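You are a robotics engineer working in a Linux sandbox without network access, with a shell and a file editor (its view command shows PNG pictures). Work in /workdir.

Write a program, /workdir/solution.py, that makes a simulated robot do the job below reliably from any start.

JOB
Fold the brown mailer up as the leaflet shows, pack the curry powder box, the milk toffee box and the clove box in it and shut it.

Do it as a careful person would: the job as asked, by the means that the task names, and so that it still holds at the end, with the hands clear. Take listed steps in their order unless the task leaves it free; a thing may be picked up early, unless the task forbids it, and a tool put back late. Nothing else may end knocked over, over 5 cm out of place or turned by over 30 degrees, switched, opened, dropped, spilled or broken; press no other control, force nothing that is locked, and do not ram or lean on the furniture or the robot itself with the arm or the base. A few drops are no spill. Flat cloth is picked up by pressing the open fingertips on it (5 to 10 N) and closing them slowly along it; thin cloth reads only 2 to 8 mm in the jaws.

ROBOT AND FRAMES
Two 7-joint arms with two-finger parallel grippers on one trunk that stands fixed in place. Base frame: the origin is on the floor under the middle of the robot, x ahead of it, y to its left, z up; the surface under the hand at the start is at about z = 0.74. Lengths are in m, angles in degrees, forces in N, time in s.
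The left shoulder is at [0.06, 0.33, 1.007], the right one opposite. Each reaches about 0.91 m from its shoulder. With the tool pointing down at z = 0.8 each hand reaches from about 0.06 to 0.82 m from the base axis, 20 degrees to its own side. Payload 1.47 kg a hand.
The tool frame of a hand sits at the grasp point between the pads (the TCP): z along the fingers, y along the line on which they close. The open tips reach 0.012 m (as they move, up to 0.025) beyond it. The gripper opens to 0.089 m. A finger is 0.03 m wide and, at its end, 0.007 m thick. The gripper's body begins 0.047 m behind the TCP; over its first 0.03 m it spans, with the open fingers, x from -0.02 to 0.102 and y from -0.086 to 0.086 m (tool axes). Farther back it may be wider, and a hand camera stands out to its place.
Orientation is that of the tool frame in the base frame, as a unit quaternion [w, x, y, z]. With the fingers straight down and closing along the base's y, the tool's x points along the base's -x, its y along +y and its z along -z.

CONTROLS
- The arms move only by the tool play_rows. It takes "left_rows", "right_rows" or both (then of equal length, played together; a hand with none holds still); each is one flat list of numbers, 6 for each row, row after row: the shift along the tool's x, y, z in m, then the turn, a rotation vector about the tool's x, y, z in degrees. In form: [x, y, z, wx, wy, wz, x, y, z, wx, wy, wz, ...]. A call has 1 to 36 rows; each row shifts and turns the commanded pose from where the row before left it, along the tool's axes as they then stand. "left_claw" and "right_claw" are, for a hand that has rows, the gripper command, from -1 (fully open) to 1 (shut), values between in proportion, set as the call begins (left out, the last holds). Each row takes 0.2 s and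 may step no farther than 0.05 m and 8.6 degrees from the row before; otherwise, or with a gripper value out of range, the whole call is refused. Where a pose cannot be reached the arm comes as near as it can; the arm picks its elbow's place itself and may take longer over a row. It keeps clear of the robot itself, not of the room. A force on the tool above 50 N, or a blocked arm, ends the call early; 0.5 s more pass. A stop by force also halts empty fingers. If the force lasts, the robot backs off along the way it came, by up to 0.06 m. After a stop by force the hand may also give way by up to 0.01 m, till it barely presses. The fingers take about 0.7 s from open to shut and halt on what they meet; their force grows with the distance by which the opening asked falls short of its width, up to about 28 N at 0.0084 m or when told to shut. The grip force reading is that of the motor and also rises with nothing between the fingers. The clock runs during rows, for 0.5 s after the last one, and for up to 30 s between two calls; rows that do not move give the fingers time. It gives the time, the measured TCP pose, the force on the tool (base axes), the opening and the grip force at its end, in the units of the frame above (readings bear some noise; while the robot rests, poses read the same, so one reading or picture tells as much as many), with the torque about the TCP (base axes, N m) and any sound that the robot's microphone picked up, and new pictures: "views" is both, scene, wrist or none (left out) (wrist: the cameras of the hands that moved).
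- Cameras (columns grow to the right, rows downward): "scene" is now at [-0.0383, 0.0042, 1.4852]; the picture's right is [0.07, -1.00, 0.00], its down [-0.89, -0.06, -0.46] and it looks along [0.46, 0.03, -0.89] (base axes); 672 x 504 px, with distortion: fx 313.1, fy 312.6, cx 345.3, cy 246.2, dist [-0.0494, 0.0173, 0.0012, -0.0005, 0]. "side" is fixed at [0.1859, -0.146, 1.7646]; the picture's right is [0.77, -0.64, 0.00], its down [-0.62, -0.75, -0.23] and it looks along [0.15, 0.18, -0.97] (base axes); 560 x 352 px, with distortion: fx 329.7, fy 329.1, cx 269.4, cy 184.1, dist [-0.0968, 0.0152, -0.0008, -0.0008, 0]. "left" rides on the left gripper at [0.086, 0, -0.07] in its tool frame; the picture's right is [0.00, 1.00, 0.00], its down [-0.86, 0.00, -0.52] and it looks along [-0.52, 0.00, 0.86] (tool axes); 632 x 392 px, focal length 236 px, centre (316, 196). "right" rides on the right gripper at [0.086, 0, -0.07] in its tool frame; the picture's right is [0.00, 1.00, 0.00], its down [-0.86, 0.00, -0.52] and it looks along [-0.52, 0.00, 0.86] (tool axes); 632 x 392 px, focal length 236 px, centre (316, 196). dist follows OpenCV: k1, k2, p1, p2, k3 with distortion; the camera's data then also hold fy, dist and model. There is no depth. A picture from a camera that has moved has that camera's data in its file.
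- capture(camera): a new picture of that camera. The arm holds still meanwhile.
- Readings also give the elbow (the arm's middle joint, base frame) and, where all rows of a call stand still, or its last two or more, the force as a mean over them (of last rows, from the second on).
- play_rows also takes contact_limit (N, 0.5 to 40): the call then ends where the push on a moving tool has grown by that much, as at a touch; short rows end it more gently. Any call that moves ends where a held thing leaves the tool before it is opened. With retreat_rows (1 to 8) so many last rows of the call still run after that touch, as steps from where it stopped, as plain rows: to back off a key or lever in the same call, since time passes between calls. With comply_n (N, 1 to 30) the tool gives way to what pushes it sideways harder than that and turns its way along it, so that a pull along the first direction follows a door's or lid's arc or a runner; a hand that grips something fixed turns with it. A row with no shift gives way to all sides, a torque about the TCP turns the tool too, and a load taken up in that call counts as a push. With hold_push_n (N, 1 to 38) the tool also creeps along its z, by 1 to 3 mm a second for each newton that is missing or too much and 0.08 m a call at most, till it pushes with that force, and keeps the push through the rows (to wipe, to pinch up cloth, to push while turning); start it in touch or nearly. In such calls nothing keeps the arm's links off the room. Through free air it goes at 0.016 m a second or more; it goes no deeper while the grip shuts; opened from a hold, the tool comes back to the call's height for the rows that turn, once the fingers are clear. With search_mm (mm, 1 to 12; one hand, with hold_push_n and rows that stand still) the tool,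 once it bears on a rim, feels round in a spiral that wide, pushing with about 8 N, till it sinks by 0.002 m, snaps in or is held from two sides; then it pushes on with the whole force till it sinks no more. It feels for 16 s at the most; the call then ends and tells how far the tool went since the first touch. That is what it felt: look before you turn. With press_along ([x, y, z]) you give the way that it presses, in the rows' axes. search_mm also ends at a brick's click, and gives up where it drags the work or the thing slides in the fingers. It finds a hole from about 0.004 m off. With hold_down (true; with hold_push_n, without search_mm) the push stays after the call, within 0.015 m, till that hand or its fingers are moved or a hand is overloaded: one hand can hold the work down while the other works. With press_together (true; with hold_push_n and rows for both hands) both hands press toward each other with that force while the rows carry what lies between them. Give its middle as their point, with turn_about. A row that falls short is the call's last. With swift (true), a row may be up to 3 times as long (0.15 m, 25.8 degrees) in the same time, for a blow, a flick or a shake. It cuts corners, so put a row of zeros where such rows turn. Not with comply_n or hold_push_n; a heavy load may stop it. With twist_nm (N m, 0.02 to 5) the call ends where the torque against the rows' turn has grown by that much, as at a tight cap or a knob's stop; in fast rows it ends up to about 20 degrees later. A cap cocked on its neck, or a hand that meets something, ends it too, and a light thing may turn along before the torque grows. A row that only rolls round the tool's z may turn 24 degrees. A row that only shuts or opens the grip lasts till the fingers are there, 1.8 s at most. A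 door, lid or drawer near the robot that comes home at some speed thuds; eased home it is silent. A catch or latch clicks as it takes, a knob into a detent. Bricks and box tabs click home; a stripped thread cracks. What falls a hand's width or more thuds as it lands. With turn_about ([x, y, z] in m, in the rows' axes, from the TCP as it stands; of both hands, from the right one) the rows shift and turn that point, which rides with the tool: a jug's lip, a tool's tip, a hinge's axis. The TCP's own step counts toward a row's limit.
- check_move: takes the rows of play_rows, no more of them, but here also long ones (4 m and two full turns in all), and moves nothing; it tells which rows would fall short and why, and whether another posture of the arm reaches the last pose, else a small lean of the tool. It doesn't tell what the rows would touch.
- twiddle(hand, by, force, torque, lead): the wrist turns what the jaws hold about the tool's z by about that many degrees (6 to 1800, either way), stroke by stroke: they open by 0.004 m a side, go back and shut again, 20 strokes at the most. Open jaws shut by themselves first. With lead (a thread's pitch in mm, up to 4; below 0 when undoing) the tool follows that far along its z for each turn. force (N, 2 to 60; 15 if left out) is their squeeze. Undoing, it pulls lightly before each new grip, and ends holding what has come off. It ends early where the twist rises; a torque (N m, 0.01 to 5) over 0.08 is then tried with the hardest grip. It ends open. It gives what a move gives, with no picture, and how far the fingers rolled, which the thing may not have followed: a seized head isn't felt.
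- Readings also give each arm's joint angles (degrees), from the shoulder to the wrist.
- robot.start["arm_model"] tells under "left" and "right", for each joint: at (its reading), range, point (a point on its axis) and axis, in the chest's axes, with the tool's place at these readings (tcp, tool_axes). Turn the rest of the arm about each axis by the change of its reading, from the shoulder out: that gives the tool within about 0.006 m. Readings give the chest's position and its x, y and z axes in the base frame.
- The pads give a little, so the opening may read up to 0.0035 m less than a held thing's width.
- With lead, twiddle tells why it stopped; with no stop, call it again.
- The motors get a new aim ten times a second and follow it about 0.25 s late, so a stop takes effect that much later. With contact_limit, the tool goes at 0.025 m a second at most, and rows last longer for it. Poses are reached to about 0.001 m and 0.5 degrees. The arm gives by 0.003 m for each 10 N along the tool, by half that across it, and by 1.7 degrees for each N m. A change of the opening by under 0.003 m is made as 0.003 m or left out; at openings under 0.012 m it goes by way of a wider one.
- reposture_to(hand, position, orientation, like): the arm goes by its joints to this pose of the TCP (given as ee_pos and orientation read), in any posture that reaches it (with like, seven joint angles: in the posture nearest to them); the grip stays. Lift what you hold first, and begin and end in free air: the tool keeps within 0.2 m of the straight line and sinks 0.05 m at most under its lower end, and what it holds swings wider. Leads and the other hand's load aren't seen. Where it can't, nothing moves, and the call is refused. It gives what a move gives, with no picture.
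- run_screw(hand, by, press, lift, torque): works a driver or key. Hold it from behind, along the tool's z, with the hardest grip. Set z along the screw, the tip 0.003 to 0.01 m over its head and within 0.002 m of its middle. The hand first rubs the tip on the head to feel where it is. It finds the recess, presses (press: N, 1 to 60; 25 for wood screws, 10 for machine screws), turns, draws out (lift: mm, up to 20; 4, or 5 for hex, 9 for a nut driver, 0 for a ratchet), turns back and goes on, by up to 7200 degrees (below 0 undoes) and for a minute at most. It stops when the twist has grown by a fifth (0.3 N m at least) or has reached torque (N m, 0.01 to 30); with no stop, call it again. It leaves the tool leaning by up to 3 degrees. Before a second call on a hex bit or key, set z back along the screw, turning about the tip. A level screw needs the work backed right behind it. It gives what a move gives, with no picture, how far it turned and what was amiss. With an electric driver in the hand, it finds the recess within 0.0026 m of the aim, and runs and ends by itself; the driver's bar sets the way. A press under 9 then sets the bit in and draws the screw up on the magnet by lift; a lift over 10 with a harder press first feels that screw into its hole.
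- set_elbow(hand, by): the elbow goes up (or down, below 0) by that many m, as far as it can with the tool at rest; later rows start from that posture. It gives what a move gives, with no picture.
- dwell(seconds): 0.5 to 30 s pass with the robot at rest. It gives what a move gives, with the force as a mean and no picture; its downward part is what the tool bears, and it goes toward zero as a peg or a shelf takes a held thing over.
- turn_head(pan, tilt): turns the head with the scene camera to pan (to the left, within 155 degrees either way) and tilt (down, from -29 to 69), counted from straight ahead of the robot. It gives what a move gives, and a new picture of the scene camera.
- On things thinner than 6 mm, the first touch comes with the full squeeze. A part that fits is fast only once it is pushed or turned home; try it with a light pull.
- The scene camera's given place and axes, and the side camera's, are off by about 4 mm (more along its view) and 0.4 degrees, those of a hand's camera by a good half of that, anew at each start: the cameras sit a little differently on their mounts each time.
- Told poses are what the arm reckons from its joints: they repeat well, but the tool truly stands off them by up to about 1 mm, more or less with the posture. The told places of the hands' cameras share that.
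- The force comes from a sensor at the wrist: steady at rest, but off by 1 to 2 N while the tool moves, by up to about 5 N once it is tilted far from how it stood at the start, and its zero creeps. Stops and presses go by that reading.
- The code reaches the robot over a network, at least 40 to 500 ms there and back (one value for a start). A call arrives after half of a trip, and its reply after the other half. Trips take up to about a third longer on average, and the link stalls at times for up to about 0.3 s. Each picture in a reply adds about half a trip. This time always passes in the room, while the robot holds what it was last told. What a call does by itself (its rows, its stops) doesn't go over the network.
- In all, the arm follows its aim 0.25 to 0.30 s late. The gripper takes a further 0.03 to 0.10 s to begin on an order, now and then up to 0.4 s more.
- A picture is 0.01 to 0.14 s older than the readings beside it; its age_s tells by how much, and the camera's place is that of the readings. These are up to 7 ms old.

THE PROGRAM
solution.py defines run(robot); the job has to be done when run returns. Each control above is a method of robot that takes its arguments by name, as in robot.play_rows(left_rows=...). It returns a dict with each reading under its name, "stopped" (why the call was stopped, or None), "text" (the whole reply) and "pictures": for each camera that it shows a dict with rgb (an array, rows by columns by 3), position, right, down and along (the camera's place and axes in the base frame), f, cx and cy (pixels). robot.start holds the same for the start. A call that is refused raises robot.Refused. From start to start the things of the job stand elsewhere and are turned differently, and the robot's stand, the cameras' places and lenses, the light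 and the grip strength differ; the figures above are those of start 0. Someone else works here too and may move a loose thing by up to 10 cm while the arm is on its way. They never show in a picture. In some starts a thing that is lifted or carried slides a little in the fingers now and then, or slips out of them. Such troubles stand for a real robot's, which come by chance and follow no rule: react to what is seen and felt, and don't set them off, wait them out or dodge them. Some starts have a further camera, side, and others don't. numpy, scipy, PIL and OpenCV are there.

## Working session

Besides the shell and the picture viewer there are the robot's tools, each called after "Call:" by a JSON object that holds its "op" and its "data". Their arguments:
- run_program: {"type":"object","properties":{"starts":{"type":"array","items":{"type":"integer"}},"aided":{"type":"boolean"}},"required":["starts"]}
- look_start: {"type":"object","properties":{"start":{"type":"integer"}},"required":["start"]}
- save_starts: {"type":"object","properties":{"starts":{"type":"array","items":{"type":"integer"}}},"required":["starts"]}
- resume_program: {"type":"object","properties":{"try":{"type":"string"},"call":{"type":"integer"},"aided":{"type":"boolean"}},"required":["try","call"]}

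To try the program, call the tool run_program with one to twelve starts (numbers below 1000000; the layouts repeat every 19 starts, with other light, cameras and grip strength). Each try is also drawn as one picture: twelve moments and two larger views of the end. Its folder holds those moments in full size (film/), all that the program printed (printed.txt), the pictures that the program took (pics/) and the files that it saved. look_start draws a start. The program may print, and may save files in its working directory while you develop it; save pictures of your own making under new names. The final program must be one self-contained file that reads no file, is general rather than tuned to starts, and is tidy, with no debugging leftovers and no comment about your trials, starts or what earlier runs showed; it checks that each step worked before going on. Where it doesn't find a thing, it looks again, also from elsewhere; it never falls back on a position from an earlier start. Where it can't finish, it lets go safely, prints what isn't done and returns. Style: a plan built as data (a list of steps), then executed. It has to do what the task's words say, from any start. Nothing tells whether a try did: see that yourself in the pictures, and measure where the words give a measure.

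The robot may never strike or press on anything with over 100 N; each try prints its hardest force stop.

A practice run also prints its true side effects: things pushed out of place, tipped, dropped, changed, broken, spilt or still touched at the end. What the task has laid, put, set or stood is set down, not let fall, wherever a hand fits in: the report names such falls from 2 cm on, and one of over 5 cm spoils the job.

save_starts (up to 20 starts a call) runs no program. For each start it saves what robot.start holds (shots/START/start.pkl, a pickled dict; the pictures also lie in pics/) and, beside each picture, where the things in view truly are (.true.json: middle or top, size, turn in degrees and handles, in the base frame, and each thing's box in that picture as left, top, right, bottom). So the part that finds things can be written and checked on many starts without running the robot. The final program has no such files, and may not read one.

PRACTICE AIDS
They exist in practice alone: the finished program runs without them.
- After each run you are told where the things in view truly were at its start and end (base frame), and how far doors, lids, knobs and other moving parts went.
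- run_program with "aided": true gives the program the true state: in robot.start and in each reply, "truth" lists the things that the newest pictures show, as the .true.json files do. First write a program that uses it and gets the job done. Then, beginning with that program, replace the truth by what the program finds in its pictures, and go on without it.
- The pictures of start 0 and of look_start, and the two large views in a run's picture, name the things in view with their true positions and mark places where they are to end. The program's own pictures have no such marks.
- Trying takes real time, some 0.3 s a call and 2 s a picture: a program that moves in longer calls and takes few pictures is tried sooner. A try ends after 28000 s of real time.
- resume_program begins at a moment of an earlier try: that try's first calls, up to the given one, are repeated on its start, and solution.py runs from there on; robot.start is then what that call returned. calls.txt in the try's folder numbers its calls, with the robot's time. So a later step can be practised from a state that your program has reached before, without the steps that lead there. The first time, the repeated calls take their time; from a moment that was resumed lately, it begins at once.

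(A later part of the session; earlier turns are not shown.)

```bash
cd /workdir && sed -n '/^476 /,/^497 /p' runs/085_start209/log.txt | cut -c1-150; sed -n '/^642 /,/^648 /p' runs/085_start205/log.txt | cut -c1-130
```

```text
476 lock_side_wall (20) r[-2.2 -99.4 73.1] F[0.3 -0.4 -0.2] g65.9  
477 lock_side_wall (19) r[-1.5 -84.3 58.5] F[-0.9 -2.6 3.2]  
478 lock_side_wall (19) r[-0.9 -83.1 59.2] F[-3.1 -10.3 12.8] g59.6  
479 lock_side_wall (19) r[1.1 -81.4 58. ] F[-5.1 -16.7 25.7] g54.8 ERR[3 -6 10 0 1 2] J[-74 -33 123 119 30 43 -147]  
!! fold and lock the right wall: the right hand did not get where it was sent @ 479 fold_right_wall:1315 lock_side_wall:1855 lock_side_wall:1265 go:46
480 let_go l[-0.6 95.4 9.5] F[0.2 9.3 11.9] (25)  
481 let_go l[-3.6 92.3 5.8] F[-0.1 3.6 2.5] g25.6 (23)  
482 let_go l[-15.9 93.4 75.2] F[-1. 6.4 1.3] (6)  
483 let_go l[-17.8 100. 263.2] F[1.6 3.8 -29.9] (29)  
484 perch l[-14.3 121.5 281. ] F[0.4 13.6 1.1] g25.2 (-5) HELD 
485 perch l[-19.5 144.8 268.2] F[2.7 3.6 -4.4] g21.6 (4)  
486 let_go (-4) r[1.8 -71.1 61.7] F[-3.1 -4. 3.7] g50.0  
487 let_go (2) r[-6.7 -79.9 126.7] F[-1.7 -8.1 -3. ]  
488 let_go (13) r[-5.7 -83.4 261.5] F[-0.9 -14. -13.9]  
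489 perch r[-17.8 -131.3 277.2] F[0.4 -0.3 0. ] g0.0 HELD 
490 perch r[-19.8 -150.6 270.5] F[0.4 0. 0.2] g0.0  
   >> 491 l [458.4 200.2  -1.2] err [84.8  2.4  0.1] sup 0.76 [0.3 1.1 0.3] B=88 F=88 lBE=90 lFE=90 lI=97 lO=90 lTop=84 rBE=77 rFE=-8 rO=-77
492 perch l[-20.1 150. 269.7] F[-0.9 0.1 -0.7] g9.7  
493 perch l[-20.3 149.6 199.1] F[-0.9 0.2 -0.6]  
   >> 494 l [507.4 266.5  -0. ] err [60.8  8.2 -0.3] sup 0.76 [0.3 0.9 0.3] B=88 F=88 lBE=90 lFE=90 lI=97 lO=90 lTop=84 rFE=-8
495 perch l[-19.9 149.8 199.5] F[-0.9 0.1 -0.9] g9.7  
496 perch l[-0.4 269.7 320.1] F[-0.5 0.2 -0.4]  
498 perch l[-21. 149.4 198.9] F[-0.7 0.2 -0.8]  
   >> 499 l [552.7 338.3   0. ] err [60.5 14.3 -0. ] sup 0.66 [0.3 2.7 0.3] B=88 F=88 lBE=90 lFE=90 lI=97 lO=90 lTop=84
500 perch l[-20.6 150.1 198.3] F[-0.6 0.4 -0.9] g9.7  
501 perch l[-0.5 269.8 319.2] F[-0.2 -0.1 -0.2]  
503 perch l[-21.4 149.6 199.6] F[-0.6 0.2 -0.6]  
   >> 504 l [598.1 406.   -0.2] err [61.4 10.2 -0.2] sup 0.47 [0.5 1.6 0.3] B=88 F=88 lBE=90 lFE=90 lI=97 lO=90 lTop=84
505 perch l[-20.8 150.1 269.8] F[-0.7 0.4 -1. ] g9.7  
506 perch l[-0.2 270.3 319.4] F[-0.5 0.3 -0.7]  
508 perch l[-19.7 149.9 268.9] F[-0.6 0.5 -0.9]  
   >> 509 l [624.8 407.7  -0.5] err [85.5 12.2 -0.7] sup 0.64 [0.3 1.3 0.3] B=88 F=88 lBE=90 lFE=90 lI=97 lO=90 lTop=84 rBE=77
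510 perch l[-19.5 150.5 269.8] F[-0.4 -0.2 -0.4] g9.7  
511 perch l[-14.3 183.4 283.4] F[-0.5 0.6 -0.7] ERR[-13 -87 -36 0 0 0] J[121 -74 -62 59 -90 122 -175]  
512 perch l[-20.2 150.2 200. ] F[-0.5 0.2 -0.8]  
   >> 513 l [675.3 488.5  -0.3] err [63.1 22.5 -0.4] sup 0.61 [0.3 2.7 0.3] B=88 F=88 lBE=90 lFE=90 lI=96 lO=90 lTop=84 rBE=77
!! checking after: fold and lock the right wall: the mailer does not look as it should @ 513 side_wall_locked:1621 look:854
514 perch r[-168.5 -328.4 269.1] F[-0.4 0.4 -0.5] g0.0 ERR[-150 -178 -1 0 0 0] J[37 56 48 27 -40 104 -122]  
515 perch r[-166.9 -329.8 269.3] F[0.2 -0.3 -0.3] ERR[-169 -59 -51 0 0 0] J[37 57 48 26 -40 104 -123]  
516 perch r[-167. -328.8 269.6] F[0.2 -0.1 -0.2] ERR[-148 -178 0 -1 0 0] J[40 59 46 20 -41 106 -124]  
517 let_go l[-70. 69. 199.8] F[-0.7 0.1 -0.3] g25.2  
518 let_go l[-70.5 69.7 269.7] F[-0.6 0.3 -0.3]  
519 let_go l[-70.3 69.6 277.3] F[-0.6 0.2 -0.2]  
520 perch l[-54.8 95.8 277.7] F[-0.7 0.3 -0.2] g0.0 ERR[-35 -54 0 0 0 0] J[123 -75 -60 58 -93 123 -176]  
521 perch l[-55.8 97.3 277.4] F[-0.6 0.2 -0.2] ERR[-55 -172 -43 1 0 0] J[123 -75 -60 58 -92 123 -175]  
522 perch l[-55.2 99.3 276.3] F[-0.5 0.5 -0.2] ERR[-35 -50 6 1 0 0] J[123 -75 -60 57 -93 123 -176]  
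523 perch l[-54.6 100.3 275.5] F[-0.7 0.3 -0.1] g0.0 ERR[-35 -49 5 1 0 0] J[123 -75 -60 57 -93 123 -175]  
524 perch l[-55.3 102.5 275.2] F[-0.5 0.2 -0.2] ERR[-55 -167 -45 1 0 0] J[123 -75 -60 57 -93 123 -176]  
525 perch l[-54.8 103.2 275.8] F[-0.8 0.1 0.1] ERR[-35 -46 6 1 0 1] J[123 -76 -60 57 -93 122 -175]  
   >> 526 l [563.3 436.5  39.7] err [-31.2 -77.1  30.7] sup 0.00 [10 10  4] B=88 F=88 lBE=90 lI=96 lO=90 lTop=84
527 perch l[-54.4 104.4 274.2] F[-0.7 -0. 0. ] g0.0 ERR[-35 -45 4 1 0 1] J[123 -76 -60 57 -93 122 -175]  
528 perch l[-55.2 106.8 274.5] F[-0.6 0.3 -0.1] ERR[-55 -163 -46 2 0 1] J[123 -76 -60 57 -93 122 -175]  
529 perch l[-54.8 107.9 273.1] F[-0.6 0.1 0.1] ERR[-35 -42 3 2 0 1] J[123 -76 -60 57 -93 122 -175]  
   >> 530 l [567.3 436.5  39.7] err [-27.1 -77.   30.7] sup 0.00 [10 10  4] B=88 lBE=90 lFE=90 lI=96 lO=90 lTop=84
531 stand_aside l[-54.8 107.8 273.3] F[-0.5 0.1 -0.1] ERR[-54 -162 -47 2 0 1] J[123 -76 -60 57 -93 122 -175] r[-167. -328.9 269.7] F[0.4 -0.3 0.3] ERR
533 perch l[-19.8 150.5 320.2] F[-0.2 0.5 -0.1] g0.0  
534 perch l[172.6 140. 320.1] F[-0.1 0.3 -0.3] ERR[-34 -50 0 0 0 0] J[107 -78 -49 72 -90 133 -175]  
536 perch l[-19.8 151.4 270.4] F[-0.1 0.8 -0.2]  
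   >> 537 l [549.3 429.4  51.3] err [-44.7 -84.6  42.3] sup 0.13 [1.  1.  0.8] F=88 lTop=84 rFE=-7
538 perch l[-19.8 151.3 270.4] F[-0.1 0.7 0. ] g0.0  
539 perch l[232.6 137.3 320.7] F[-0.2 0.5 0.1]  
541 perch l[-19.8 148.4 270.4] F[-0.2 0.6 0. ]  
   >> 542 l [549.6 428.   51.4] err [-44.4 -86.   42.4] sup 0.13 [1.  1.  0.7] F=88 lTop=84 rFE=-7
543 perch l[-19.7 148.5 270.4] F[-0.2 0.5 0.1] g0.0  
544 perch l[232.4 135. 319.4] F[-0.1 0.5 -0.2]  
546 perch l[-20.8 150.7 270.2] F[-0.1 0.6 -0.2]  
   >> 547 l [549.2 426.2  50.3] err [-44.8 -87.8  41.3] sup 0.14 [1.2 1.1 0.7] F=88 lTop=84 rFE=-7
548 perch l[-20.4 150.5 270.2] F[-0.2 0.6 -0.1] g0.0  
549 perch l[231.8 135.1 319.6] F[-0.2 0.6 0.1]  
551 perch l[-20.9 149.1 270.4] F[-0.3 0.3 -0.2]  
   >> 552 l [550.4 429.1  50.1] err [-43.6 -84.9  41.1] sup 0.12 [1.2 1.1 0.8] F=88 lTop=84 rFE=-7
!! checking after: fold and lock the right wall: the mailer does not look as it should @ 552 side_wall_locked:1621 look:854
553 perch r[-240.5 -93.4 269.5] F[-0.1 -0.5 0.3] g0.0 ERR[-160 -162 -1 0 0 0] J[41 58 38 20 -33 105 -125]  
554 perch r[-240.8 -94.6 270.1] F[-0. -0.1 0.1] ERR[-40 14 -50 0 0 0] J[40 57 38 23 -32 104 -125]  
555 perch r[-240.6 -94.9 269.7] F[0.2 -0.3 -0.2] ERR[-159 -163 0 -1 0 0] J[40 55 32 26 -27 102 -125]  
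556 perch l[-19.9 150.2 270.5] F[-0.4 0.3 -0.2] g0.0  
557 perch l[233.1 136.6 319.2] F[-0.1 0.6 0.1]  
559 perch l[-20.5 151.7 269.7] F[0.1 0.4 -0.2]  
560 perch r[-240.2 -94.7 268.7] F[-0.1 -0.4 -0.1] g0.0 ERR[-159 -162 -1 -1 0 0] J[41 56 31 24 -26 103 -126]  
561 perch r[-241.1 -96.8 270.5] F[0.1 -0.6 0. ] ERR[-38 13 -50 -1 0 0] J[41 56 31 23 -26 103 -126]  
562 perch r[-240.8 -96.3 269.9] F[0.1 -0.3 -0.2] ERR[-158 -164 0 -1 0 0] J[42 57 30 21 -26 104 -126]  
   >> 563 r [561.1 434.1  56.9] err [-32.9 -79.9  47.9] sup 0.17 [0.9 1.1 0.7] F=88 lTop=84 rFE=-7
564 perch r[-240.8 -96.3 269.7] F[0.2 -0.3 -0.3] g0.0 ERR[-158 -164 0 -1 0 0] J[42 57 30 21 -26 104 -126]  
565 perch r[-241. -97.4 270.6] F[0.1 -0.2 -0.2] ERR[-38 13 -49 -1 0 0] J[41 56 30 22 -26 104 -126]  
566 perch r[-240.9 -97.5 269.8] F[-0.1 -0.5 0. ] ERR[-157 -164 0 -1 0 0] J[42 54 24 26 -20 101 -127]  
   >> 567 r [562.3 433.4  56.4] err [-31.7 -80.6  47.4] sup 0.19 [0.8 1.  0.6] F=88 lTop=84 rFE=-7
568 stand_aside l[-20.1 151.2 278. ] F[-0.2 0.2 -0.4] ERR[-141 -211 -42 0 0 0] J[60 69 -126 119 53 108 107] r[-240.7 -97.5 270.1] F[-0.1 -0.3 -0.2] ER
571 perch r[-267.5 -456.7 269.9] F[0.1 -0.4 -0.3] g0.0 ERR[-222 -326 -50 -1 0 0] J[42 55 24 25 -20 102 -127]  
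572 perch r[-266.3 -456.7 268.9] F[-0.1 -0.3 0. ] ERR[-228 -207 -51 -1 0 0] J[42 54 22 27 -18 101 -127]  
573 perch r[-265.4 -455.9 268.4] F[0.3 0.1 0. ] ERR[-220 -325 -2 -1 -1 0] J[43 55 21 24 -18 102 -127]  
   >> 574 r [605.2 542.1  15.9] err [11.2 28.1  6.9] sup 0.50 [0.5 1.5 0.4] F=88 lTop=84 rFE=-7
575 perch r[-265.9 -455.7 267.5] F[0.3 -0.2 -0.1] g0.0 ERR[-220 -325 -3 -1 -1 0] J[43 54 18 27 -15 100 -128]  
576 perch r[-265. -455.9 267.5] F[0.1 -0.1 -0.4] ERR[-227 -206 -53 -1 -1 0] J[43 54 18 25 -15 101 -128]  
577 perch r[-264.9 -456. 267.5] F[-0. -0.2 -0.3] ERR[-219 -325 -3 -1 -1 0] J[43 54 18 25 -15 101 -128]  
   >> 578 r [605.  541.6  15.8] err [11.  27.6  6.8] sup 0.53 [0.5 1.5 0.4] F=88 lTop=84 rFE=-7
579 perch r[-191.6 -341.5 266.3] F[0.1 -0.4 -0.2] g0.0 ERR[-113 -231 -4 -1 0 0] J[44 54 13 27 -10 100 -129]  
580 perch r[-191.5 -340. 266.7] F[-0.1 -0.4 -0.1] ERR[-92 -109 -53 -1 0 0] J[45 55 13 23 -11 101 -129]  
581 perch r[-191.3 -339.3 265.5] F[0. -0.2 -0.2] ERR[-114 -229 65 -1 -1 0] J[45 54 8 26 -7 100 -130]  
   >> 582 r [605.2 541.9  15.6] err [11.2 27.9  6.6] sup 0.53 [0.5 1.5 0.3] F=88 lTop=84 rFE=-7
   PLACE [605.2 541.9  15.6] -> [557.2 381.9 -24. ] crowding [5632.2] [0.] depth [363.6]
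583 stand_aside r[-190.3 -340.5 265.5] F[0. -0.3 -0.1] ERR[-92 51 -55 -1 -1 0] J[45 54 8 26 -7 100 -130]  
584 perch l[-19.4 149.5 320.5] F[0. -0.2 -0.4] g0.0  
585 perch l[6.8 182. 320. ] F[-0.6 0.3 -0.2] ERR[-42 -93 0 0 0 0] J[-26 58 -79 20 68 116 131]  
586 perch l[-19.6 150.3 199.4] F[-0.3 0.2 -0.2]  
   >> 587 l [594.8 541.2  10.8] err [ 0.2 27.8  2. ] sup 0.47 [1.3 6.6 0.2] F=88 lBE=90 lFE=90 lI=96 lO=90 lTop=84
588 perch l[-19.5 149.7 269.9] F[0. 0. -0.4] g0.0  
589 perch l[18.3 198. 291.1] F[-0.3 -0. 0. ] ERR[-36 -74 -29 0 0 0] J[-27 60 -78 21 67 113 130]  
590 perch l[-19.8 150.1 269.4] F[-0.2 0.1 -0.1]  
   >> 591 l [549.3 425.   32.9] err [-45.2 -88.4  24. ] sup 0.04 [1.5 1.6 0.7] F=88 lBE=90 lFE=90 lI=96 lO=90 lTop=84
592 stand_aside l[-20.2 150.5 286.3] F[-0.4 0.1 0.1] ERR[-60 -131 -34 0 0 0] J[6 56 -91 64 59 105 117] r[-189.1 -341.9 266.6] F[-0.1 -0.1 0. ] ERR[-90
594 perch l[-19.8 150.5 319.9] F[0.2 0.4 -0.2] g0.0  
595 perch l[255. 89.1 320.6] F[-0.3 0.1 0.1]  
597 perch l[-20.9 149.3 270.3] F[-0.2 0.3 0. ]  
   >> 598 l [547.  430.1  48.2] err [-47.  -83.9  39.2] sup 0.15 [1.  0.9 0.7] F=88 rBE=77 rFE=-7
599 perch l[-20.6 149.3 270.2] F[-0.2 0.3 -0.1] g0.0  
600 perch l[253.9 89.7 319.6] F[0. -0.1 -0.6]  
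602 perch l[-19.3 152.3 269.1] F[0.2 0.3 -0.2]  
   >> 603 l [550.6 432.   50.9] err [-43.4 -82.   41.9] sup 0.18 [1.1 1.  0.6] F=88 rBE=77 rFE=-7
604 perch l[-18.9 149.6 269.6] F[-0. 0.6 -0.3] g0.0  
605 perch l[254.8 88.4 319.4] F[-0.2 0.3 -0.2]  
607 perch l[-21. 148.4 268.9] F[-0.3 0.3 0. ]  
   >> 608 l [550.7 432.2  50. ] err [-43.3 -81.8  41. ] sup 0.12 [1.3 1.2 0.9] F=88 rBE=77 rFE=-7
609 perch l[-19.3 149.6 270.3] F[-0.3 0.2 -0.2] g0.0  
610 perch l[255.6 88.7 318.6] F[0.2 0.2 0.2]  
612 perch l[-19.9 148.7 269.2] F[-0.1 0.2 0. ]  
   >> 613 l [551.5 431.7  50.6] err [-42.5 -82.3  41.6] sup 0.13 [1.1 1.  0.8] F=88 rBE=77 rFE=-7
!! making room to fold and lock the right wall: the mailer does not look as it should @ 613 make_room:1047 look:854
614 perch l[-20. 149.9 270.3] F[-0. 0.3 0. ] g0.0  
615 perch l[255.7 89.9 319.1] F[-0.4 0.4 -0.3]  
617 perch l[-20.5 149. 269.1] F[-0.1 0.5 0. ]  
618 perch r[-237.9 -47.5 266.5] F[0. 0.2 -0.3] g0.0 ERR[-169 -172 -4 0 -1 -1] J[46 56 5 22 -4 102 -130]  
619 perch r[-239.3 -49.3 267.5] F[-0. -0.2 0. ] ERR[-33 28 -53 0 -1 -1] J[46 56 5 22 -4 101 -131]  
620 perch r[-239.2 -49.3 267.5] F[-0. -0.2 -0.2] ERR[-168 -174 -3 -1 -1 -1] J[46 56 5 22 -4 101 -131]  
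621 perch l[-20.2 148.8 269.2] F[-0.2 0.4 0.1] g0.0  
622 perch l[254.2 88.4 319.5] F[-0.2 0.2 0.2]  
624 perch l[-19.8 151.4 271.4] F[-0.2 0.6 -0.1]  
   >> 625 l [549.6 430.4  50.8] err [-44.4 -83.6  41.8] sup 0.12 [1.2 1.1 0.8] F=88 rBE=77 rFE=-7
626 perch l[-19.8 149.3 269.4] F[-0.2 0.6 0. ] g0.0  
627 perch l[255.3 89.3 319.9] F[-0. 0.4 -0.1]  
629 perch l[-20.4 151. 270.9] F[-0. 0.3 -0.1]  
   >> 630 l [550.3 429.3  50.5] err [-43.7 -84.7  41.5] sup 0.10 [1.4 1.2 0.8] F=88 rBE=77 rFE=-7
631 stand_aside l[-20.2 151.1 277.5] F[-0.1 0.4 -0.1] ERR[-149 -239 -43 0 0 0] J[67 71 -128 122 52 109 112] r[-239. -49.4 267.4] F[-0.2 -0.5 -0.1] ERR
633 perch l[-19.9 149.9 319.4] F[-0.5 0.3 0.1] g0.0  
634 perch l[25.3 179.7 319.8] F[-0.3 0.1 -0.1] ERR[-55 -97 0 0 0 0] J[-27 57 -75 20 64 115 131]  
635 perch l[-20.6 151.6 270.9] F[-0.6 0.3 -0.1]  
   >> 636 l [560.6 423.3  35.1] err [-34.  -90.1  26.2] sup 0.19 [1.5 2.3 1.5] F=88 lBE=90 lFE=90 lI=96 lO=90 lTop=84
637 perch l[-20. 149.7 268.7] F[-0.6 0.2 0.2] g0.0  
638 perch l[36.8 188.4 290.2] F[-0.4 0.2 0. ] ERR[-48 -84 -30 0 0 0] J[-28 60 -73 20 64 113 131]  
639 perch l[-20.2 149.6 270. ] F[-0. 0.1 0. ]  
   >> 640 l [549.6 415.5  35.4] err [-44.9 -97.9  26.5] sup 0.06 [1.1 1.2 0.4] F=88 lBE=90 lFE=90 lI=96 lO=90 lTop=84
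641 perch l[-20.1 150.1 269.9] F[-0.4 0.2 0.1] g0.0  
642 perch l[37.7 189.4 290.8] F[-0.3 0.1 0. ] ERR[-48 -83 -29 0 0 0] J[-28 60 -73 20 64 112 132]  
643 perch l[-19.9 149.8 270. ] F[-0.3 0.4 0.1]  
   >> 644 l [549.3 430.5  35.6] err [-45.2 -82.8  26.7] sup 0.10 [3.4 2.6 1.1] F=88 lBE=90 lFE=90 lI=96 lO=90 lTop=84
645 perch l[-19.9 149.9 270.1] F[-0.3 0.2 0.2] g0.0  
646 perch l[38. 189.7 291.5] F[-0.4 0.1 0.1] ERR[-48 -83 -29 0 0 0] J[-27 59 -71 22 61 112 131]  
647 perch l[-20.1 149.5 270.6] F[0.1 0. 0.2]  
   >> 648 l [561.7 428.6  38.4] err [-32.8 -84.8  29.6] sup 0.17 [0.9 1.  0.5] F=88 lBE=90 lFE=90 lI=96 lO=90 lTop=84
!! fold and lock the right wall: the mailer does not look as it should @ 648 fold_right_wall:1307 look:854
649 perch l[-19.8 151. 270.1] F[-0. 0.2 0.2] g0.0  
650 perch l[36.9 190.6 291.4] F[-0.3 0.1 0.1] ERR[-49 -82 -29 0 0 0] J[-29 60 -69 19 60 112 132]  
651 perch l[-19.5 150.4 269.1] F[-0.4 0.4 0. ]  
652 perch r[-259.4 -307.7 267.4] F[0. -0.2 0.2] g0.0 ERR[-148 -246 -3 0 -1 -1] J[46 55 4 23 -3 101 -131]  
653 perch r[-259.4 -307.7 267.4] F[0.3 -0.3 0.2] ERR[-101 -120 -53 0 -1 -1] J[46 55 4 23 -3 101 -131]  
654 perch r[-259.3 -306.4 266.1] F[-0.2 -0.2 0.1] ERR[-148 -245 -4 -1 -1 -1] J[46 56 3 21 -3 102 -131]  
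655 perch l[-19.5 150.4 269.3] F[-0.3 0.3 0.1] g0.0  
656 perch l[38.2 190.3 290.7] F[-0.3 0.6 0.2] ERR[-48 -82 -29 0 0 0] J[-29 59 -66 20 57 111 132]  
657 perch l[-20.1 149.9 269.9] F[-0.5 0.3 -0.1]  
   >> 658 l [551.8 415.5  34.9] err [-42.7 -97.9  26. ] sup 0.06 [1.4 1.3 0.5] F=88 lBE=90 lFE=90 lI=96 lO=90 lTop=84
659 perch l[-19.9 150.1 269.9] F[-0.4 0.2 0. ] g0.0  
660 perch l[37.6 190.7 291. ] F[-0.1 -0. 0.3] ERR[-48 -82 -29 0 0 0] J[-28 59 -65 21 56 111 131]  
661 perch l[-20.2 149.6 270.8] F[-0.2 0.3 0.2]  
   >> 662 l [563.7 422.1  38.6] err [-30.9 -91.3  29.7] sup 0.17 [0.7 1.2 0.6] F=88 lBE=90 lFE=90 lI=96 lO=90 lTop=84
663 stand_aside l[-20. 149.7 276.8] F[-0.4 0.2 -0.1] ERR[-83 -144 -43 0 0 0] J[10 48 -82 72 47 96 119] r[-259.2 -306.8 266.9] F[0.1 -0.2 0. ] ERR[-101
665 perch l[-19.2 150.7 319.7] F[-0. 0.6 0.3] g0.0  
666 perch l[254.4 88.6 320.6] F[-0.3 0.1 0.3]  
668 perch l[-20.4 151.7 270.7] F[-0.2 0.5 0. ]  
   >> 669 l [550.9 431.7  50.4] err [-43.1 -82.3  41.4] sup 0.13 [1.1 1.1 0.8] F=88 rBE=77 rFE=-7
670 perch l[-19.5 150.5 269.6] F[0.1 0.3 0.1] g0.0  
671 perch l[254.9 89.1 319. ] F[-0.3 0.1 0.2]  
673 perch l[-19.7 150.7 268.5] F[-0.2 0.6 0.1]  
   >> 674 l [551.8 431.4  49.9] err [-42.2 -82.6  40.9] sup 0.13 [1.2 1.1 0.7] F=88 rBE=77 rFE=-7
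675 perch l[-20. 149.7 268.8] F[-0.1 0.5 0.1] g0.0  
676 perch l[254.7 88.5 319.7] F[-0.1 0.3 0.1]  
678 perch l[-20.2 149.9 270.3] F[-0.1 0.5 0.1]  
   >> 679 l [550.1 432.1  51.9] err [-43.9 -81.9  42.9] sup 0.12 [1.1 1.1 0.9] F=88 rBE=77 rFE=-7
< truncated lines 187-342 >
...-5 56 -48 22 40 107 158]  
   >> 849 l [753.  557.8 109.7] err [158.6  43.8 100.6] sup 0.00 [10 10  4] B=88 F=88 lBE=90 lTop=84 rBE=77 rFE=-7
850 stand_aside l[22.6 179.2 295.5] F[0.5 0.6 0.6] ERR[-159 -356 -25 0 -1 0] J[-6 56 -46 20 40 107 159] r[-138.4 512.1 262.6] F[-0.3 -0. 0.4] ERR[-336
852 perch l[81.6 121.4 295.1] F[0.4 0. 0.3] g0.0 ERR[-100 36 -25 0 -1 0] J[-6 56 -46 20 40 107 159]  
853 perch l[82.6 117.3 295.3] F[0.5 -0.2 0.1] ERR[-92 -381 -25 0 -1 0] J[-6 56 -46 20 40 107 158]  
854 perch l[81.5 118.5 293.9] F[0.5 0. 0.3] ERR[-99 39 24 0 -1 0] J[-5 56 -46 22 39 107 158]  
   >> 855 l [662.9 508.2 133.2] err [ 68.5  -5.8 124.1] sup 0.08 [3.5 3.1 1.2] B=88 F=88 lBE=90 lTop=84 rBE=77 rFE=-7
856 perch l[80.6 118.2 293.8] F[0.5 0.2 0.4] g0.0 ERR[-99 39 24 0 -1 0] J[-5 56 -46 22 39 106 158]  
857 perch l[80.5 116.5 293.5] F[0.5 0.1 0.2] ERR[-90 -380 -27 0 -1 0] J[-5 55 -44 24 36 105 158]  
858 perch l[80.2 117.2 293.3] F[0.2 -0.3 0.2] ERR[-98 40 23 0 -1 0] J[-5 55 -42 24 36 105 158]  
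   >> 859 l [661.  505.8 135.7] err [ 66.6  -8.2 126.6] sup 0.00 [10 10  4] B=88 F=88 lBE=90 lTop=84 rBE=77 rFE=-7
860 perch l[79.1 118.2 292.2] F[0.5 -0.2 0.3] g0.0 ERR[-97 39 22 0 -2 0] J[-5 55 -41 24 34 104 158]  
861 perch l[79.6 116.5 292. ] F[0.5 -0.1 0.1] ERR[-89 -380 -28 0 -2 0] J[-5 54 -38 25 32 104 159]  
862 perch l[78.6 116.6 290.9] F[0.3 0.1 0.1] ERR[-96 41 21 0 -2 0] J[-6 54 -37 24 31 104 159]  
   >> 863 l [664.9 509.  131.9] err [ 70.5  -5.  122.8] sup 0.05 [4.  3.3 1.5] B=88 F=88 lBE=90 lTop=84 rBE=77 rFE=-7
864 perch l[78.4 117.8 290.1] F[0.7 0.2 0. ] g0.0 ERR[-96 40 20 0 -1 0] J[-7 53 -32 25 26 103 160]  
865 perch l[78.3 116.1 289.9] F[0.5 0.1 0.3] ERR[-88 -380 -30 0 -2 0] J[-7 53 -30 26 24 102 160]  
866 perch l[77.5 116.4 289.4] F[0.4 0.1 0.1] ERR[-95 41 19 0 -2 0] J[-7 54 -30 25 24 103 160]  
   >> 867 l [661.  501.8 135.7] err [ 66.6 -12.2 126.6] sup 0.00 [10 10  4] B=88 F=88 lBE=90 lTop=84 rBE=77 rFE=-7
!! checking after: fold and lock the right wall: the mailer does not look as it should @ 867 side_wall_locked:1621 look:854
868 perch l[77.6 117.4 287.9] F[0.7 0.1 0.3] g0.0 ERR[-95 40 -2 0 -1 0] J[-8 52 -25 26 20 102 160]  
869 perch l[77.7 114.2 288.5] F[0.5 0.1 0.2] ERR[-87 -378 -32 0 -2 0] J[-9 54 -24 23 20 103 161]  
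870 perch l[77.4 115. 287. ] F[0.3 -0.1 0.2] ERR[-95 42 17 -1 -1 0] J[-9 52 -21 26 17 101 161]  
871 perch r[233.4 458.1 262.7] F[-0.4 -0.1 0.3] g0.0 ERR[-299 -588 -7 0 -1 -1] J[47 56 1 23 -1 100 -132]  
872 perch r[233.4 458. 261.5] F[-0.5 0.1 0.4] ERR[-268 -169 -59 0 -1 -1] J[47 56 1 23 -1 100 -132]  
873 perch r[234. 457.2 261.6] F[-0.2 -0.4 0.5] ERR[-300 -587 -8 -1 -1 -1] J[47 56 1 23 -1 100 -131]  
874 perch r[233.8 457.3 261.5] F[-0.5 -0.3 0.4] g0.0 ERR[-300 -587 -9 -1 -1 -1] J[47 56 1 23 -1 100 -131]  
875 perch r[233.8 457.3 261.5] F[-0.4 -0.4 0.5] ERR[-268 -169 -59 -1 -1 -1] J[47 56 1 23 -1 100 -131]  
876 perch r[233.2 456.2 260.3] F[-0.1 0.1 0.2] ERR[-299 -586 -10 -1 -1 -1] J[47 56 1 23 -1 100 -131]  
   >> 877 r [831.6 670.2 137.5] err [237.3 156.2 128.3] sup 0.26 [1.6 1.8 0.6] B=88 F=88 lBE=90 lTop=84 rBE=77 rFE=-7
878 perch r[233.5 455.1 260.5] F[-0.2 -0.1 0.2] g0.0 ERR[-299 -585 -10 -1 -1 -1] J[47 55 1 25 -1 98 -131]  
879 perch r[233.5 455.1 260.5] F[-0.3 -0.1 0.2] ERR[-268 -167 -60 -1 -1 -1] J[47 55 1 25 -1 98 -131]  
880 perch r[233.5 455.2 260.5] F[-0.2 -0. 0.1] ERR[-299 -585 -10 -1 -1 -1] J[47 55 1 25 -1 98 -131]  
   >> 881 r [655.9 568.  189.9] err [ 61.5  54.  180.8] sup 0.16 [1.5 0.8 0.9] B=88 F=88 lBE=90 lTop=84 rBE=77 rFE=-7
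882 stand_aside l[76.9 116.2 287.4] F[0.3 -0.1 0.1] ERR[-86 -380 -33 -1 -2 0] J[-9 52 -21 27 17 101 161] r[232.8 454. 259.4] F[-0.1 0.2 0.2] ERR[-267 
884 perch r[230.6 126.7 259.3] F[-0. 0.4 0.4] g0.0 ERR[55 -370 -61 -1 -1 -1] J[47 56 1 24 -1 99 -131]  
885 perch r[230.7 126.7 260.3] F[-0.6 0.1 0.1] ERR[-49 11 -60 -1 -1 -1] J[47 55 1 25 -1 98 -131]  
886 perch r[230.2 124.6 259.4] F[-0.2 0.2 0.2] ERR[53 -368 -11 -1 -1 -1] J[47 55 1 26 -1 98 -131]  
   >> 887 r [568.2 424.1 230.4] err [-26.1 -89.9 221.3] sup 0.21 [1.1 1.7 1.1] B=88 F=88 lBE=90 lTop=84 rBE=77 rFE=-7
888 perch r[229.2 123.8 259.4] F[-0.3 0. 0.1] g0.0 ERR[53 -367 -11 -1 -1 -1] J[47 55 1 25 -1 98 -131]  
889 perch r[229.3 123.8 259.5] F[-0.3 0. 0.2] ERR[-50 14 -61 -1 -1 -1] J[47 55 1 25 -1 98 -131]  
890 perch r[228.7 123. 259.2] F[-0.5 -0. 0.4] ERR[53 -366 -11 -1 -1 -1] J[47 56 1 24 -1 98 -131]  
   >> 891 r [568.5 424.4 230.7] err [-25.8 -89.6 221.6] sup 0.21 [1.3 1.6 0.8] B=88 F=88 lBE=90 lTop=84 rBE=77 rFE=-7
892 perch r[229.1 121.6 259.3] F[-0.5 0.1 0.2] g0.0 ERR[52 -365 -11 -1 -1 -1] J[48 56 1 24 -1 99 -131]  
893 perch r[229.3 123.3 260. ] F[-0.2 0.4 0.4] ERR[-51 14 -60 -1 -1 -1] J[47 56 1 23 -1 99 -131]  
894 perch r[229.7 121.6 260.4] F[-0.1 0.2 0.2] ERR[51 -366 -10 -1 -1 -1] J[48 55 1 25 -1 98 -131]  
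   >> 895 r [568.  424.  230.7] err [-26.3 -90.  221.6] sup 0.21 [1.1 1.6 1. ] B=88 F=88 lBE=90 lTop=84 rBE=77 rFE=-7
896 perch r[228.6 119.3 259.5] F[-0. 0.2 0.2] g0.0 ERR[50 -364 -11 -1 -2 -1] J[48 58 1 20 -1 100 -131]  
897 perch r[228.8 121.1 260.5] F[-0.5 -0. 0. ] ERR[-52 16 -60 -1 -2 -1] J[48 57 1 21 -1 100 -131]  
898 perch r[228.2 120.1 261. ] F[-0.2 0.1 0.1] ERR[51 -364 -9 -1 -2 -2] J[48 57 1 22 -1 99 -131]  
   >> 899 r [568.4 424.1 231.3] err [-25.9 -89.9 222.2] sup 0.20 [1.2 2.  1.3] B=88 F=88 lBE=90 lTop=84 rBE=77 rFE=-7
!! making room to fold and lock the right wall: the mailer does not look as it should @ 899 make_room:1040 look:854
900 perch r[228.4 118.7 260.8] F[-0.4 0.3 0.3] g0.0 ERR[50 -363 -9 0 -2 -1] J[48 56 1 22 -1 99 -131]  
901 perch r[228.5 118.8 260.8] F[-0.4 0.3 0.3] ERR[-54 17 -59 0 -2 -1] J[48 56 1 22 -1 99 -131]  
902 perch r[228.5 118.8 260.8] F[-0.2 0.4 0.4] ERR[50 -363 -9 -1 -2 -1] J[48 56 1 22 -1 99 -131]  
903 perch l[-19. 151. 287.1] F[1. -0.1 0.5] g0.0  
904 perch l[-208.3 -169.8 320.5] F[0.3 -0.4 -0.1]  
906 perch l[-19.2 149.2 269.7] F[-0.1 -0.3 -0.1]  
907 perch l[-19.1 149.2 269.8] F[0.1 -0.4 0.2] g0.0  
908 perch l[-208.7 -173.4 320.5] F[0.6 -0.7 0.5]  
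910 perch l[-21.1 150.5 270.3] F[0.1 -0.7 0.2]  
   >> 911 l [567.6 385.9 269.5] err [ -26.5 -128.8  260.6] sup 0.25 [ 4.  10.   1.2] B=88 rBE=77 rFE=-7 rI=16 rO=-69 rTop=63
912 perch l[-20.7 151. 270.4] F[0.1 -0.3 0.2] g0.0  
913 perch l[-208.7 -171.3 319.9] F[0. -0.4 0.4]  
915 perch l[-21.4 149.5 269.9] F[-0.2 -0.4 0.3]  
   >> 916 l [566.8 376.9 267.6] err [ -27.5 -137.5  258.5] sup 0.23 [4.  5.  1.4] B=88 F=88 rBE=77 rFE=-7 rI=16 rO=-69 rTop=63
917 stand_aside l[-21.1 149.8 275.3] F[0.2 -0.5 0.2] ERR[129 -349 -45 0 0 0] J[27 56 -78 48 56 104 159] r[227.9 117.4 260.8] F[-0.4 0.5 0.2] ERR[-54 1
923 perch l[126.5 101.5 295.3] F[-0.2 -0.5 0.4] g0.0 ERR[6 -154 -25 0 0 0] J[-1 59 -72 22 62 112 156]  
924 perch l[-53.7 97.2 306.5] F[-0.2 -0.5 0.1] ERR[72 -186 -14 0 -1 0] J[-18 58 -74 21 63 113 140]  
925 perch l[-53.6 97.1 306.5] F[-0.3 -0.4 0. ] ERR[-62 13 36 0 -1 0] J[-18 58 -74 21 63 113 140]  
   >> 926 l [632.5 580.3 312.3] err [ 38.1  66.8 303.3] sup 0.26 [1.  1.  0.4] B=88 lBE=90 lFE=90 lI=96 lO=90 lTop=84
927 perch l[-51.9 98.5 304.3] F[-0.5 -0.2 0.3] g0.0 ERR[-60 12 34 0 -1 0] J[-16 58 -73 23 62 112 140]  
928 perch l[-75.4 96.5 306.5] F[-0.1 -0.3 0.3] ERR[63 -166 -14 0 -1 -1] J[-21 58 -65 20 56 111 139]  
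929 perch l[-69.6 100.8 301.5] F[-0.3 -0.3 0.2] ERR[-64 29 31 0 -1 -1] J[-20 58 -65 21 56 110 140]  
   >> 930 l [633.3 577.4 310.8] err [ 38.9  63.9 301.8] sup 0.29 [0.7 1.  0.4] B=88 lBE=90 lFE=90 lI=96 lO=90 lTop=84
931 perch l[-67. 103.1 299.5] F[-0.4 -0.4 0.4] g0.0 ERR[-61 27 29 0 -1 -1] J[-21 58 -63 19 55 110 141]  
932 perch l[-78.9 101.7 300.1] F[-0.2 -0.3 0.3] ERR[67 -161 -20 0 -1 -1] J[-21 58 -62 22 54 109 139]  
933 perch l[-66.2 110.2 292.3] F[-0.3 -0.3 0.2] ERR[-54 29 22 0 -2 0] J[-21 58 -57 21 49 108 141]  
   >> 934 l [623.8 579.  307.1] err [ 29.4  65.5 298.1] sup 0.23 [1.4 1.2 0.7] B=88 lBE=90 lFE=90 lI=96 lO=90 lTop=84
935 perch l[-59.1 115.3 288.3] F[-0.1 -0.4 0.2] g0.0 ERR[-47 24 18 0 -2 0] J[-20 58 -55 22 48 106 142]  
936 perch l[-78.7 110. 289.9] F[-0.1 -0.6 0.2] ERR[74 -158 -30 0 -2 0] J[-22 58 -54 20 48 107 140]  
937 perch l[-75.3 112. 288.8] F[-0.4 -0.4 0.3] ERR[-56 38 19 0 -2 0] J[-22 58 -53 22 47 106 140]  
   >> 938 l [627.4 575.1 308.4] err [ 33.   61.6 299.4] sup 0.25 [1.4 1.1 0.6] B=88 lBE=90 lFE=90 lI=96 lO=90 lTop=84
!! fold and lock the right wall: the mailer does not look as it should @ 938 fold_right_wall:1307 look:854
939 perch r[347.5 -171.8 260.5] F[0.2 0.6 0.2] g0.0 ERR[109 -352 -10 0 -2 -2] J[48 56 0 23 0 99 -131]  
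940 perch r[347.6 -171.9 260.6] F[0.1 0.4 0.1] ERR[-39 -117 -59 0 -2 -2] J[48 56 0 23 0 99 -131]  
941 perch r[346.6 -173. 260.5] F[0. 0.4 0.3] ERR[107 -352 -10 -1 -2 -2] J[48 56 0 23 0 99 -130]  
942 perch l[-74. 112.7 288.6] F[-0.3 -0.5 0.4] g0.0 ERR[-55 37 0 0 -2 0] J[-22 58 -53 22 46 106 141]  
943 perch l[-86.3 109.3 290.2] F[-0.3 -0.4 0.1] ERR[71 -151 -30 0 -2 -1] J[-23 57 -52 22 45 106 140]  
944 perch l[-79.4 112.6 287.9] F[-0.4 -0.5 0.2] ERR[-57 42 18 0 -2 -1] J[-23 58 -50 20 44 106 141]  
945 perch l[-68.4 117. 284.4] F[-0.5 -0.5 0.2] g0.0 ERR[-49 33 14 0 -2 -1] J[-21 57 -50 22 43 105 141]  
946 perch l[-77.9 115.3 285.2] F[-0.3 -0.3 0.4] ERR[79 -157 -35 0 -3 -1] J[-23 55 -38 25 32 102 142]  
947 perch l[-74.1 116.1 283.7] F[-0.5 -0.4 0.4] ERR[-52 38 14 0 -2 -1] J[-24 55 -36 23 31 103 143]  
   >> 948 l [619.9 581.1 302.4] err [ 25.5  67.6 293.4] sup 0.34 [1.1 0.8 0.4] B=88 lBE=90 lFE=90 lI=96 lO=90 lTop=84
949 perch l[-71.3 115.9 282.6] F[-0.2 -0.6 0.2] g0.0 ERR[-51 36 13 0 -2 0] J[-23 54 -32 26 27 101 143]  
950 perch l[-83.1 113.2 283.9] F[-0.3 -0.4 0.4] ERR[76 -152 -36 0 -2 0] J[-25 54 -29 24 25 102 143]  
951 perch l[-79.2 113.8 282.6] F[-0.2 -0.6 0.4] ERR[-56 42 13 0 -2 0] J[-25 55 -30 23 26 102 143]  
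   >> 952 l [623.1 575.9 305.4] err [ 28.7  62.4 296.4] sup 0.30 [1.4 1.  0.8] B=88 lBE=90 lFE=90 lI=96 lO=90 lTop=84
953 stand_aside l[-78. 113.2 281.7] F[-0.8 -0.2 -0.2] ERR[78 -157 -38 0 -2 0] J[-25 52 -24 27 20 100 144] r[343.8 -173.7 260. ] F[-0.1 0.8 0.4] ERR[-4
955 perch l[-18.8 150.4 319.4] F[0.1 -0.6 -0.1] g0.0  
956 perch l[-209.2 -171.1 320.8] F[0.3 -0.4 0.1]  
958 perch l[-19.8 149.7 270.3] F[-0.3 -0.6 0.4]  
   >> 959 l [564.1 385.1 264.6] err [ -30.1 -129.3  255.6] sup 0.36 [4.  4.2 0.9] B=88 F=88 rBE=77 rFE=-7 rI=16 rO=-69 rTop=63
960 perch l[-19.6 149.9 270.3] F[0. -0.3 0.3] g0.0  
961 perch l[-208. -171. 319.7] F[0.2 -0.6 0.3]  
963 perch l[-19.3 149.4 272.4] F[0.1 -0.4 0.4]  
   >> 964 l [564.5 382.2 265.2] err [ -29.7 -132.2  256.2] sup 0.31 [4.  4.2 0.9] B=88 F=88 rBE=77 rFE=-7 rI=16 rO=-69 rTop=63
965 perch l[-19.7 150.8 269.8] F[0.3 -0.2 0.2] g0.0  
966 perch l[-210.4 -169.1 318.9] F[0.1 -0. 0.1]  
968 perch l[-19.2 150.1 269.4] F[0.3 -0.4 0.1]  
   >> 969 l [563.8 385.6 265.1] err [ -30.4 -128.8  256. ] sup 0.33 [4.  3.9 1. ] B=88 F=88 rBE=77 rFE=-7 rI=16 rO=-69 rTop=63
970 perch l[-19.4 149.9 269.9] F[0.3 -0.3 0.2] g0.0  
971 perch l[-208.7 -170.3 320. ] F[0.3 -0. 0.4]  
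973 perch l[-17.9 148.8 268.3] F[0.2 -0.5 -0.1]  
   >> 974 l [564.  382.1 265.1] err [ -30.2 -132.3  256. ] sup 0.28 [4.  4.4 1.1] B=88 F=88 rBE=77 rFE=-7 rI=16 rO=-69 rTop=63
!! checking after: fold and lock the right wall: the mailer does not look as it should @ 974 side_wall_locked:1621 look:854
975 perch l[-20.4 150.1 271.1] F[0. -0.2 0.5] g0.0  
976 perch l[-209.8 -168.6 318.8] F[0. 0.1 -0.1]  
978 perch l[-19.7 150.6 271.1] F[-0.1 -0.3 0. ]  
979 perch r[204.5 113.8 260.4] F[-0.5 0.1 0.6] g0.0 ERR[61 -342 -10 0 -2 -2] J[48 56 0 23 0 99 -130]  
980 perch r[205.9 115.8 261.8] F[-0.3 0.3 0.6] ERR[-42 37 -58 0 -2 -2] J[48 54 1 27 -1 97 -130]  
981 perch r[205.5 113.1 261.2] F[-0.3 0.2 0.2] ERR[60 -342 -9 -1 -2 -2] J[48 54 1 26 -1 97 -130]  
982 perch l[-19.7 150.2 271.1] F[0.2 -0.3 0.2] g0.0  
983 perch l[-208.4 -171.7 320.1] F[0. -0.2 0.1]  
985 perch l[-20. 150.7 268.8] F[0.3 -0.2 0.1]  
   >> 986 l [565.6 385.4 266.3] err [ -28.6 -129.   257.2] sup 0.27 [4.  5.9 1.2] B=88 F=88 rBE=77 rFE=-7 rI=16 rO=-69 rTop=63
987 perch l[-20.4 150.2 269. ] F[0.2 -0.4 0. ] g0.0  
988 perch l[-208.9 -171.1 319.7] F[0.4 0.3 0. ]  
990 perch l[-20.8 149.2 269.2] F[0. -0.4 0.2]  
   >> 991 l [563.4 385.2 265. ] err [ -30.9 -129.2  255.9] sup 0.29 [4.  4.5 1. ] B=88 F=88 rBE=77 rFE=-7 rI=16 rO=-69 rTop=63
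992 stand_aside l[-20.1 150.4 274.6] F[0.3 -0.4 0.1] ERR[129 -350 -45 0 0 0] J[35 49 -72 59 47 98 159] r[204.6 112.5 260.7] F[-0.2 -0.1 0.5] ERR[-43 4
998 perch l[-19.6 151.2 320.9] F[0.4 0.4 0. ] g0.0  
999 perch l[-39.1 38.8 320.3] F[0.2 -0.2 -0.1] ERR[50 -293 0 0 0 0] J[-11 53 -54 24 44 111 149]  
1000 perch l[-19.7 150.4 270.3] F[0.4 -0.1 0. ]  
   >> 1001 l [630.1 519.4 182.8] err [ 35.8   5.  173.8] sup 0.13 [9.1 4.  1.7] B=88 F=88 lTop=84 rBE=77 rFE=-7 rO=-69
1002 perch l[-19.8 150.3 270.3] F[0.4 -0.3 0. ] g0.0  
1003 perch l[-52.1 -23.3 291. ] F[0.4 -0.3 0.1] ERR[40 -230 -29 0 0 0] J[-17 57 -53 22 45 108 144]  
1004 perch l[-19.4 149.8 268.6] F[-0.1 -0.2 0. ]  
   >> 1005 l [625.  517.8 176.7] err [ 30.7   3.4 167.6] sup 0.00 [10 10  4] B=88 F=88 lTop=84 rBE=77 rFE=-7 rO=-69
1006 perch l[-19.4 150.2 268.7] F[0.1 -0.2 -0.1] g0.0  
1007 perch l[-51.3 -23.5 289.9] F[0.3 -0.2 0.1] ERR[40 -230 -30 0 0 0] J[-16 55 -47 26 38 106 144]  
1008 perch l[-18.6 150.3 270.3] F[0.2 0.2 0.2]  
   >> 1009 l [725.  717.8 240.7] err [130.7 203.4 231.6] sup 0.00 [10 10  4] B=88 F=88 lTop=84 rBE=77 rFE=-7 rO=-69
1010 perch l[-18.6 150.1 270.3] F[0.3 -0. 0.2] g0.0  
1011 perch l[-50.1 -23.5 290.3] F[0.6 -0.2 0.2] ERR[39 -230 -30 0 0 0] J[-19 52 -34 27 28 104 146]  
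1012 perch l[-19.7 150.1 269.2] F[0.7 -0.2 0.1]  
   >> 1013 l [625.  517.8 176.7] err [ 30.7   3.4 167.6] sup 0.00 [10 10  4] B=88 F=88 lTop=84 rBE=77 rFE=-7 rO=-69
!! checking after: fold and lock the right wall: the mailer does not look as it should @ 1013 side_wall_locked:1621 look:854
1014 perch r[229.5 350.2 260.9] F[-0.4 -0.1 0.5] g0.0 ERR[-58 -557 -9 0 -2 -2] J[49 56 0 23 0 99 -130]  
1015 perch r[229.5 350.3 260.8] F[-0.4 0.1 0.6] ERR[-92 -139 -59 0 -2 -2] J[49 56 0 23 0 99 -130]  
1016 perch r[229.9 349.7 260. ] F[-0.4 0.3 0.4] ERR[-58 -556 -10 -1 -2 -2] J[49 57 0 22 0 99 -130]  
1017 perch l[-20.3 149.9 269.4] F[0.3 -0.3 0.1] g0.0  
1018 perch l[-51.4 -25.7 290.4] F[0.3 -0. 0. ] ERR[39 -228 -30 0 0 0] J[-21 54 -31 24 25 105 147]  
1019 perch l[-19.4 151.3 270.3] F[0.4 -0.1 -0.1]  
== GAVE UP B=88 F=88 lTop=84 rBE=77 rFE=-7 rO=-69
642 let_go (41) r[-53.2 -38.3 7.8] F[-0.9 -0.8 9. ]  
643 let_go (39) r[-53.7 -38.2 7.5] F[-0.9 -0.4 -0.1] g18.7  
644 let_go (33) r[-56.3 -47. 72.8] F[-0.5 -0.3 -0.3]  
645 let_go (27) r[-56.1 -47.2 269.9] F[-0.5 -0.6 -0.2]  
646 perch (23) r[-20. -149.6 270.5] F[-0.6 -0.2 0.2] g0.0  
647 perch r[-19.1 -149.7 270.6] F[-0.5 -0.2 0. ] HELD 
!! letting go: row 1 steps farther than a row can; nothing moved @ 647 let_go:803 perch:790 go:468 play:594
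648 perch r[-20.4 -150.3 270.9] F[-0.5 -0.5 0. ] g0.0  
```

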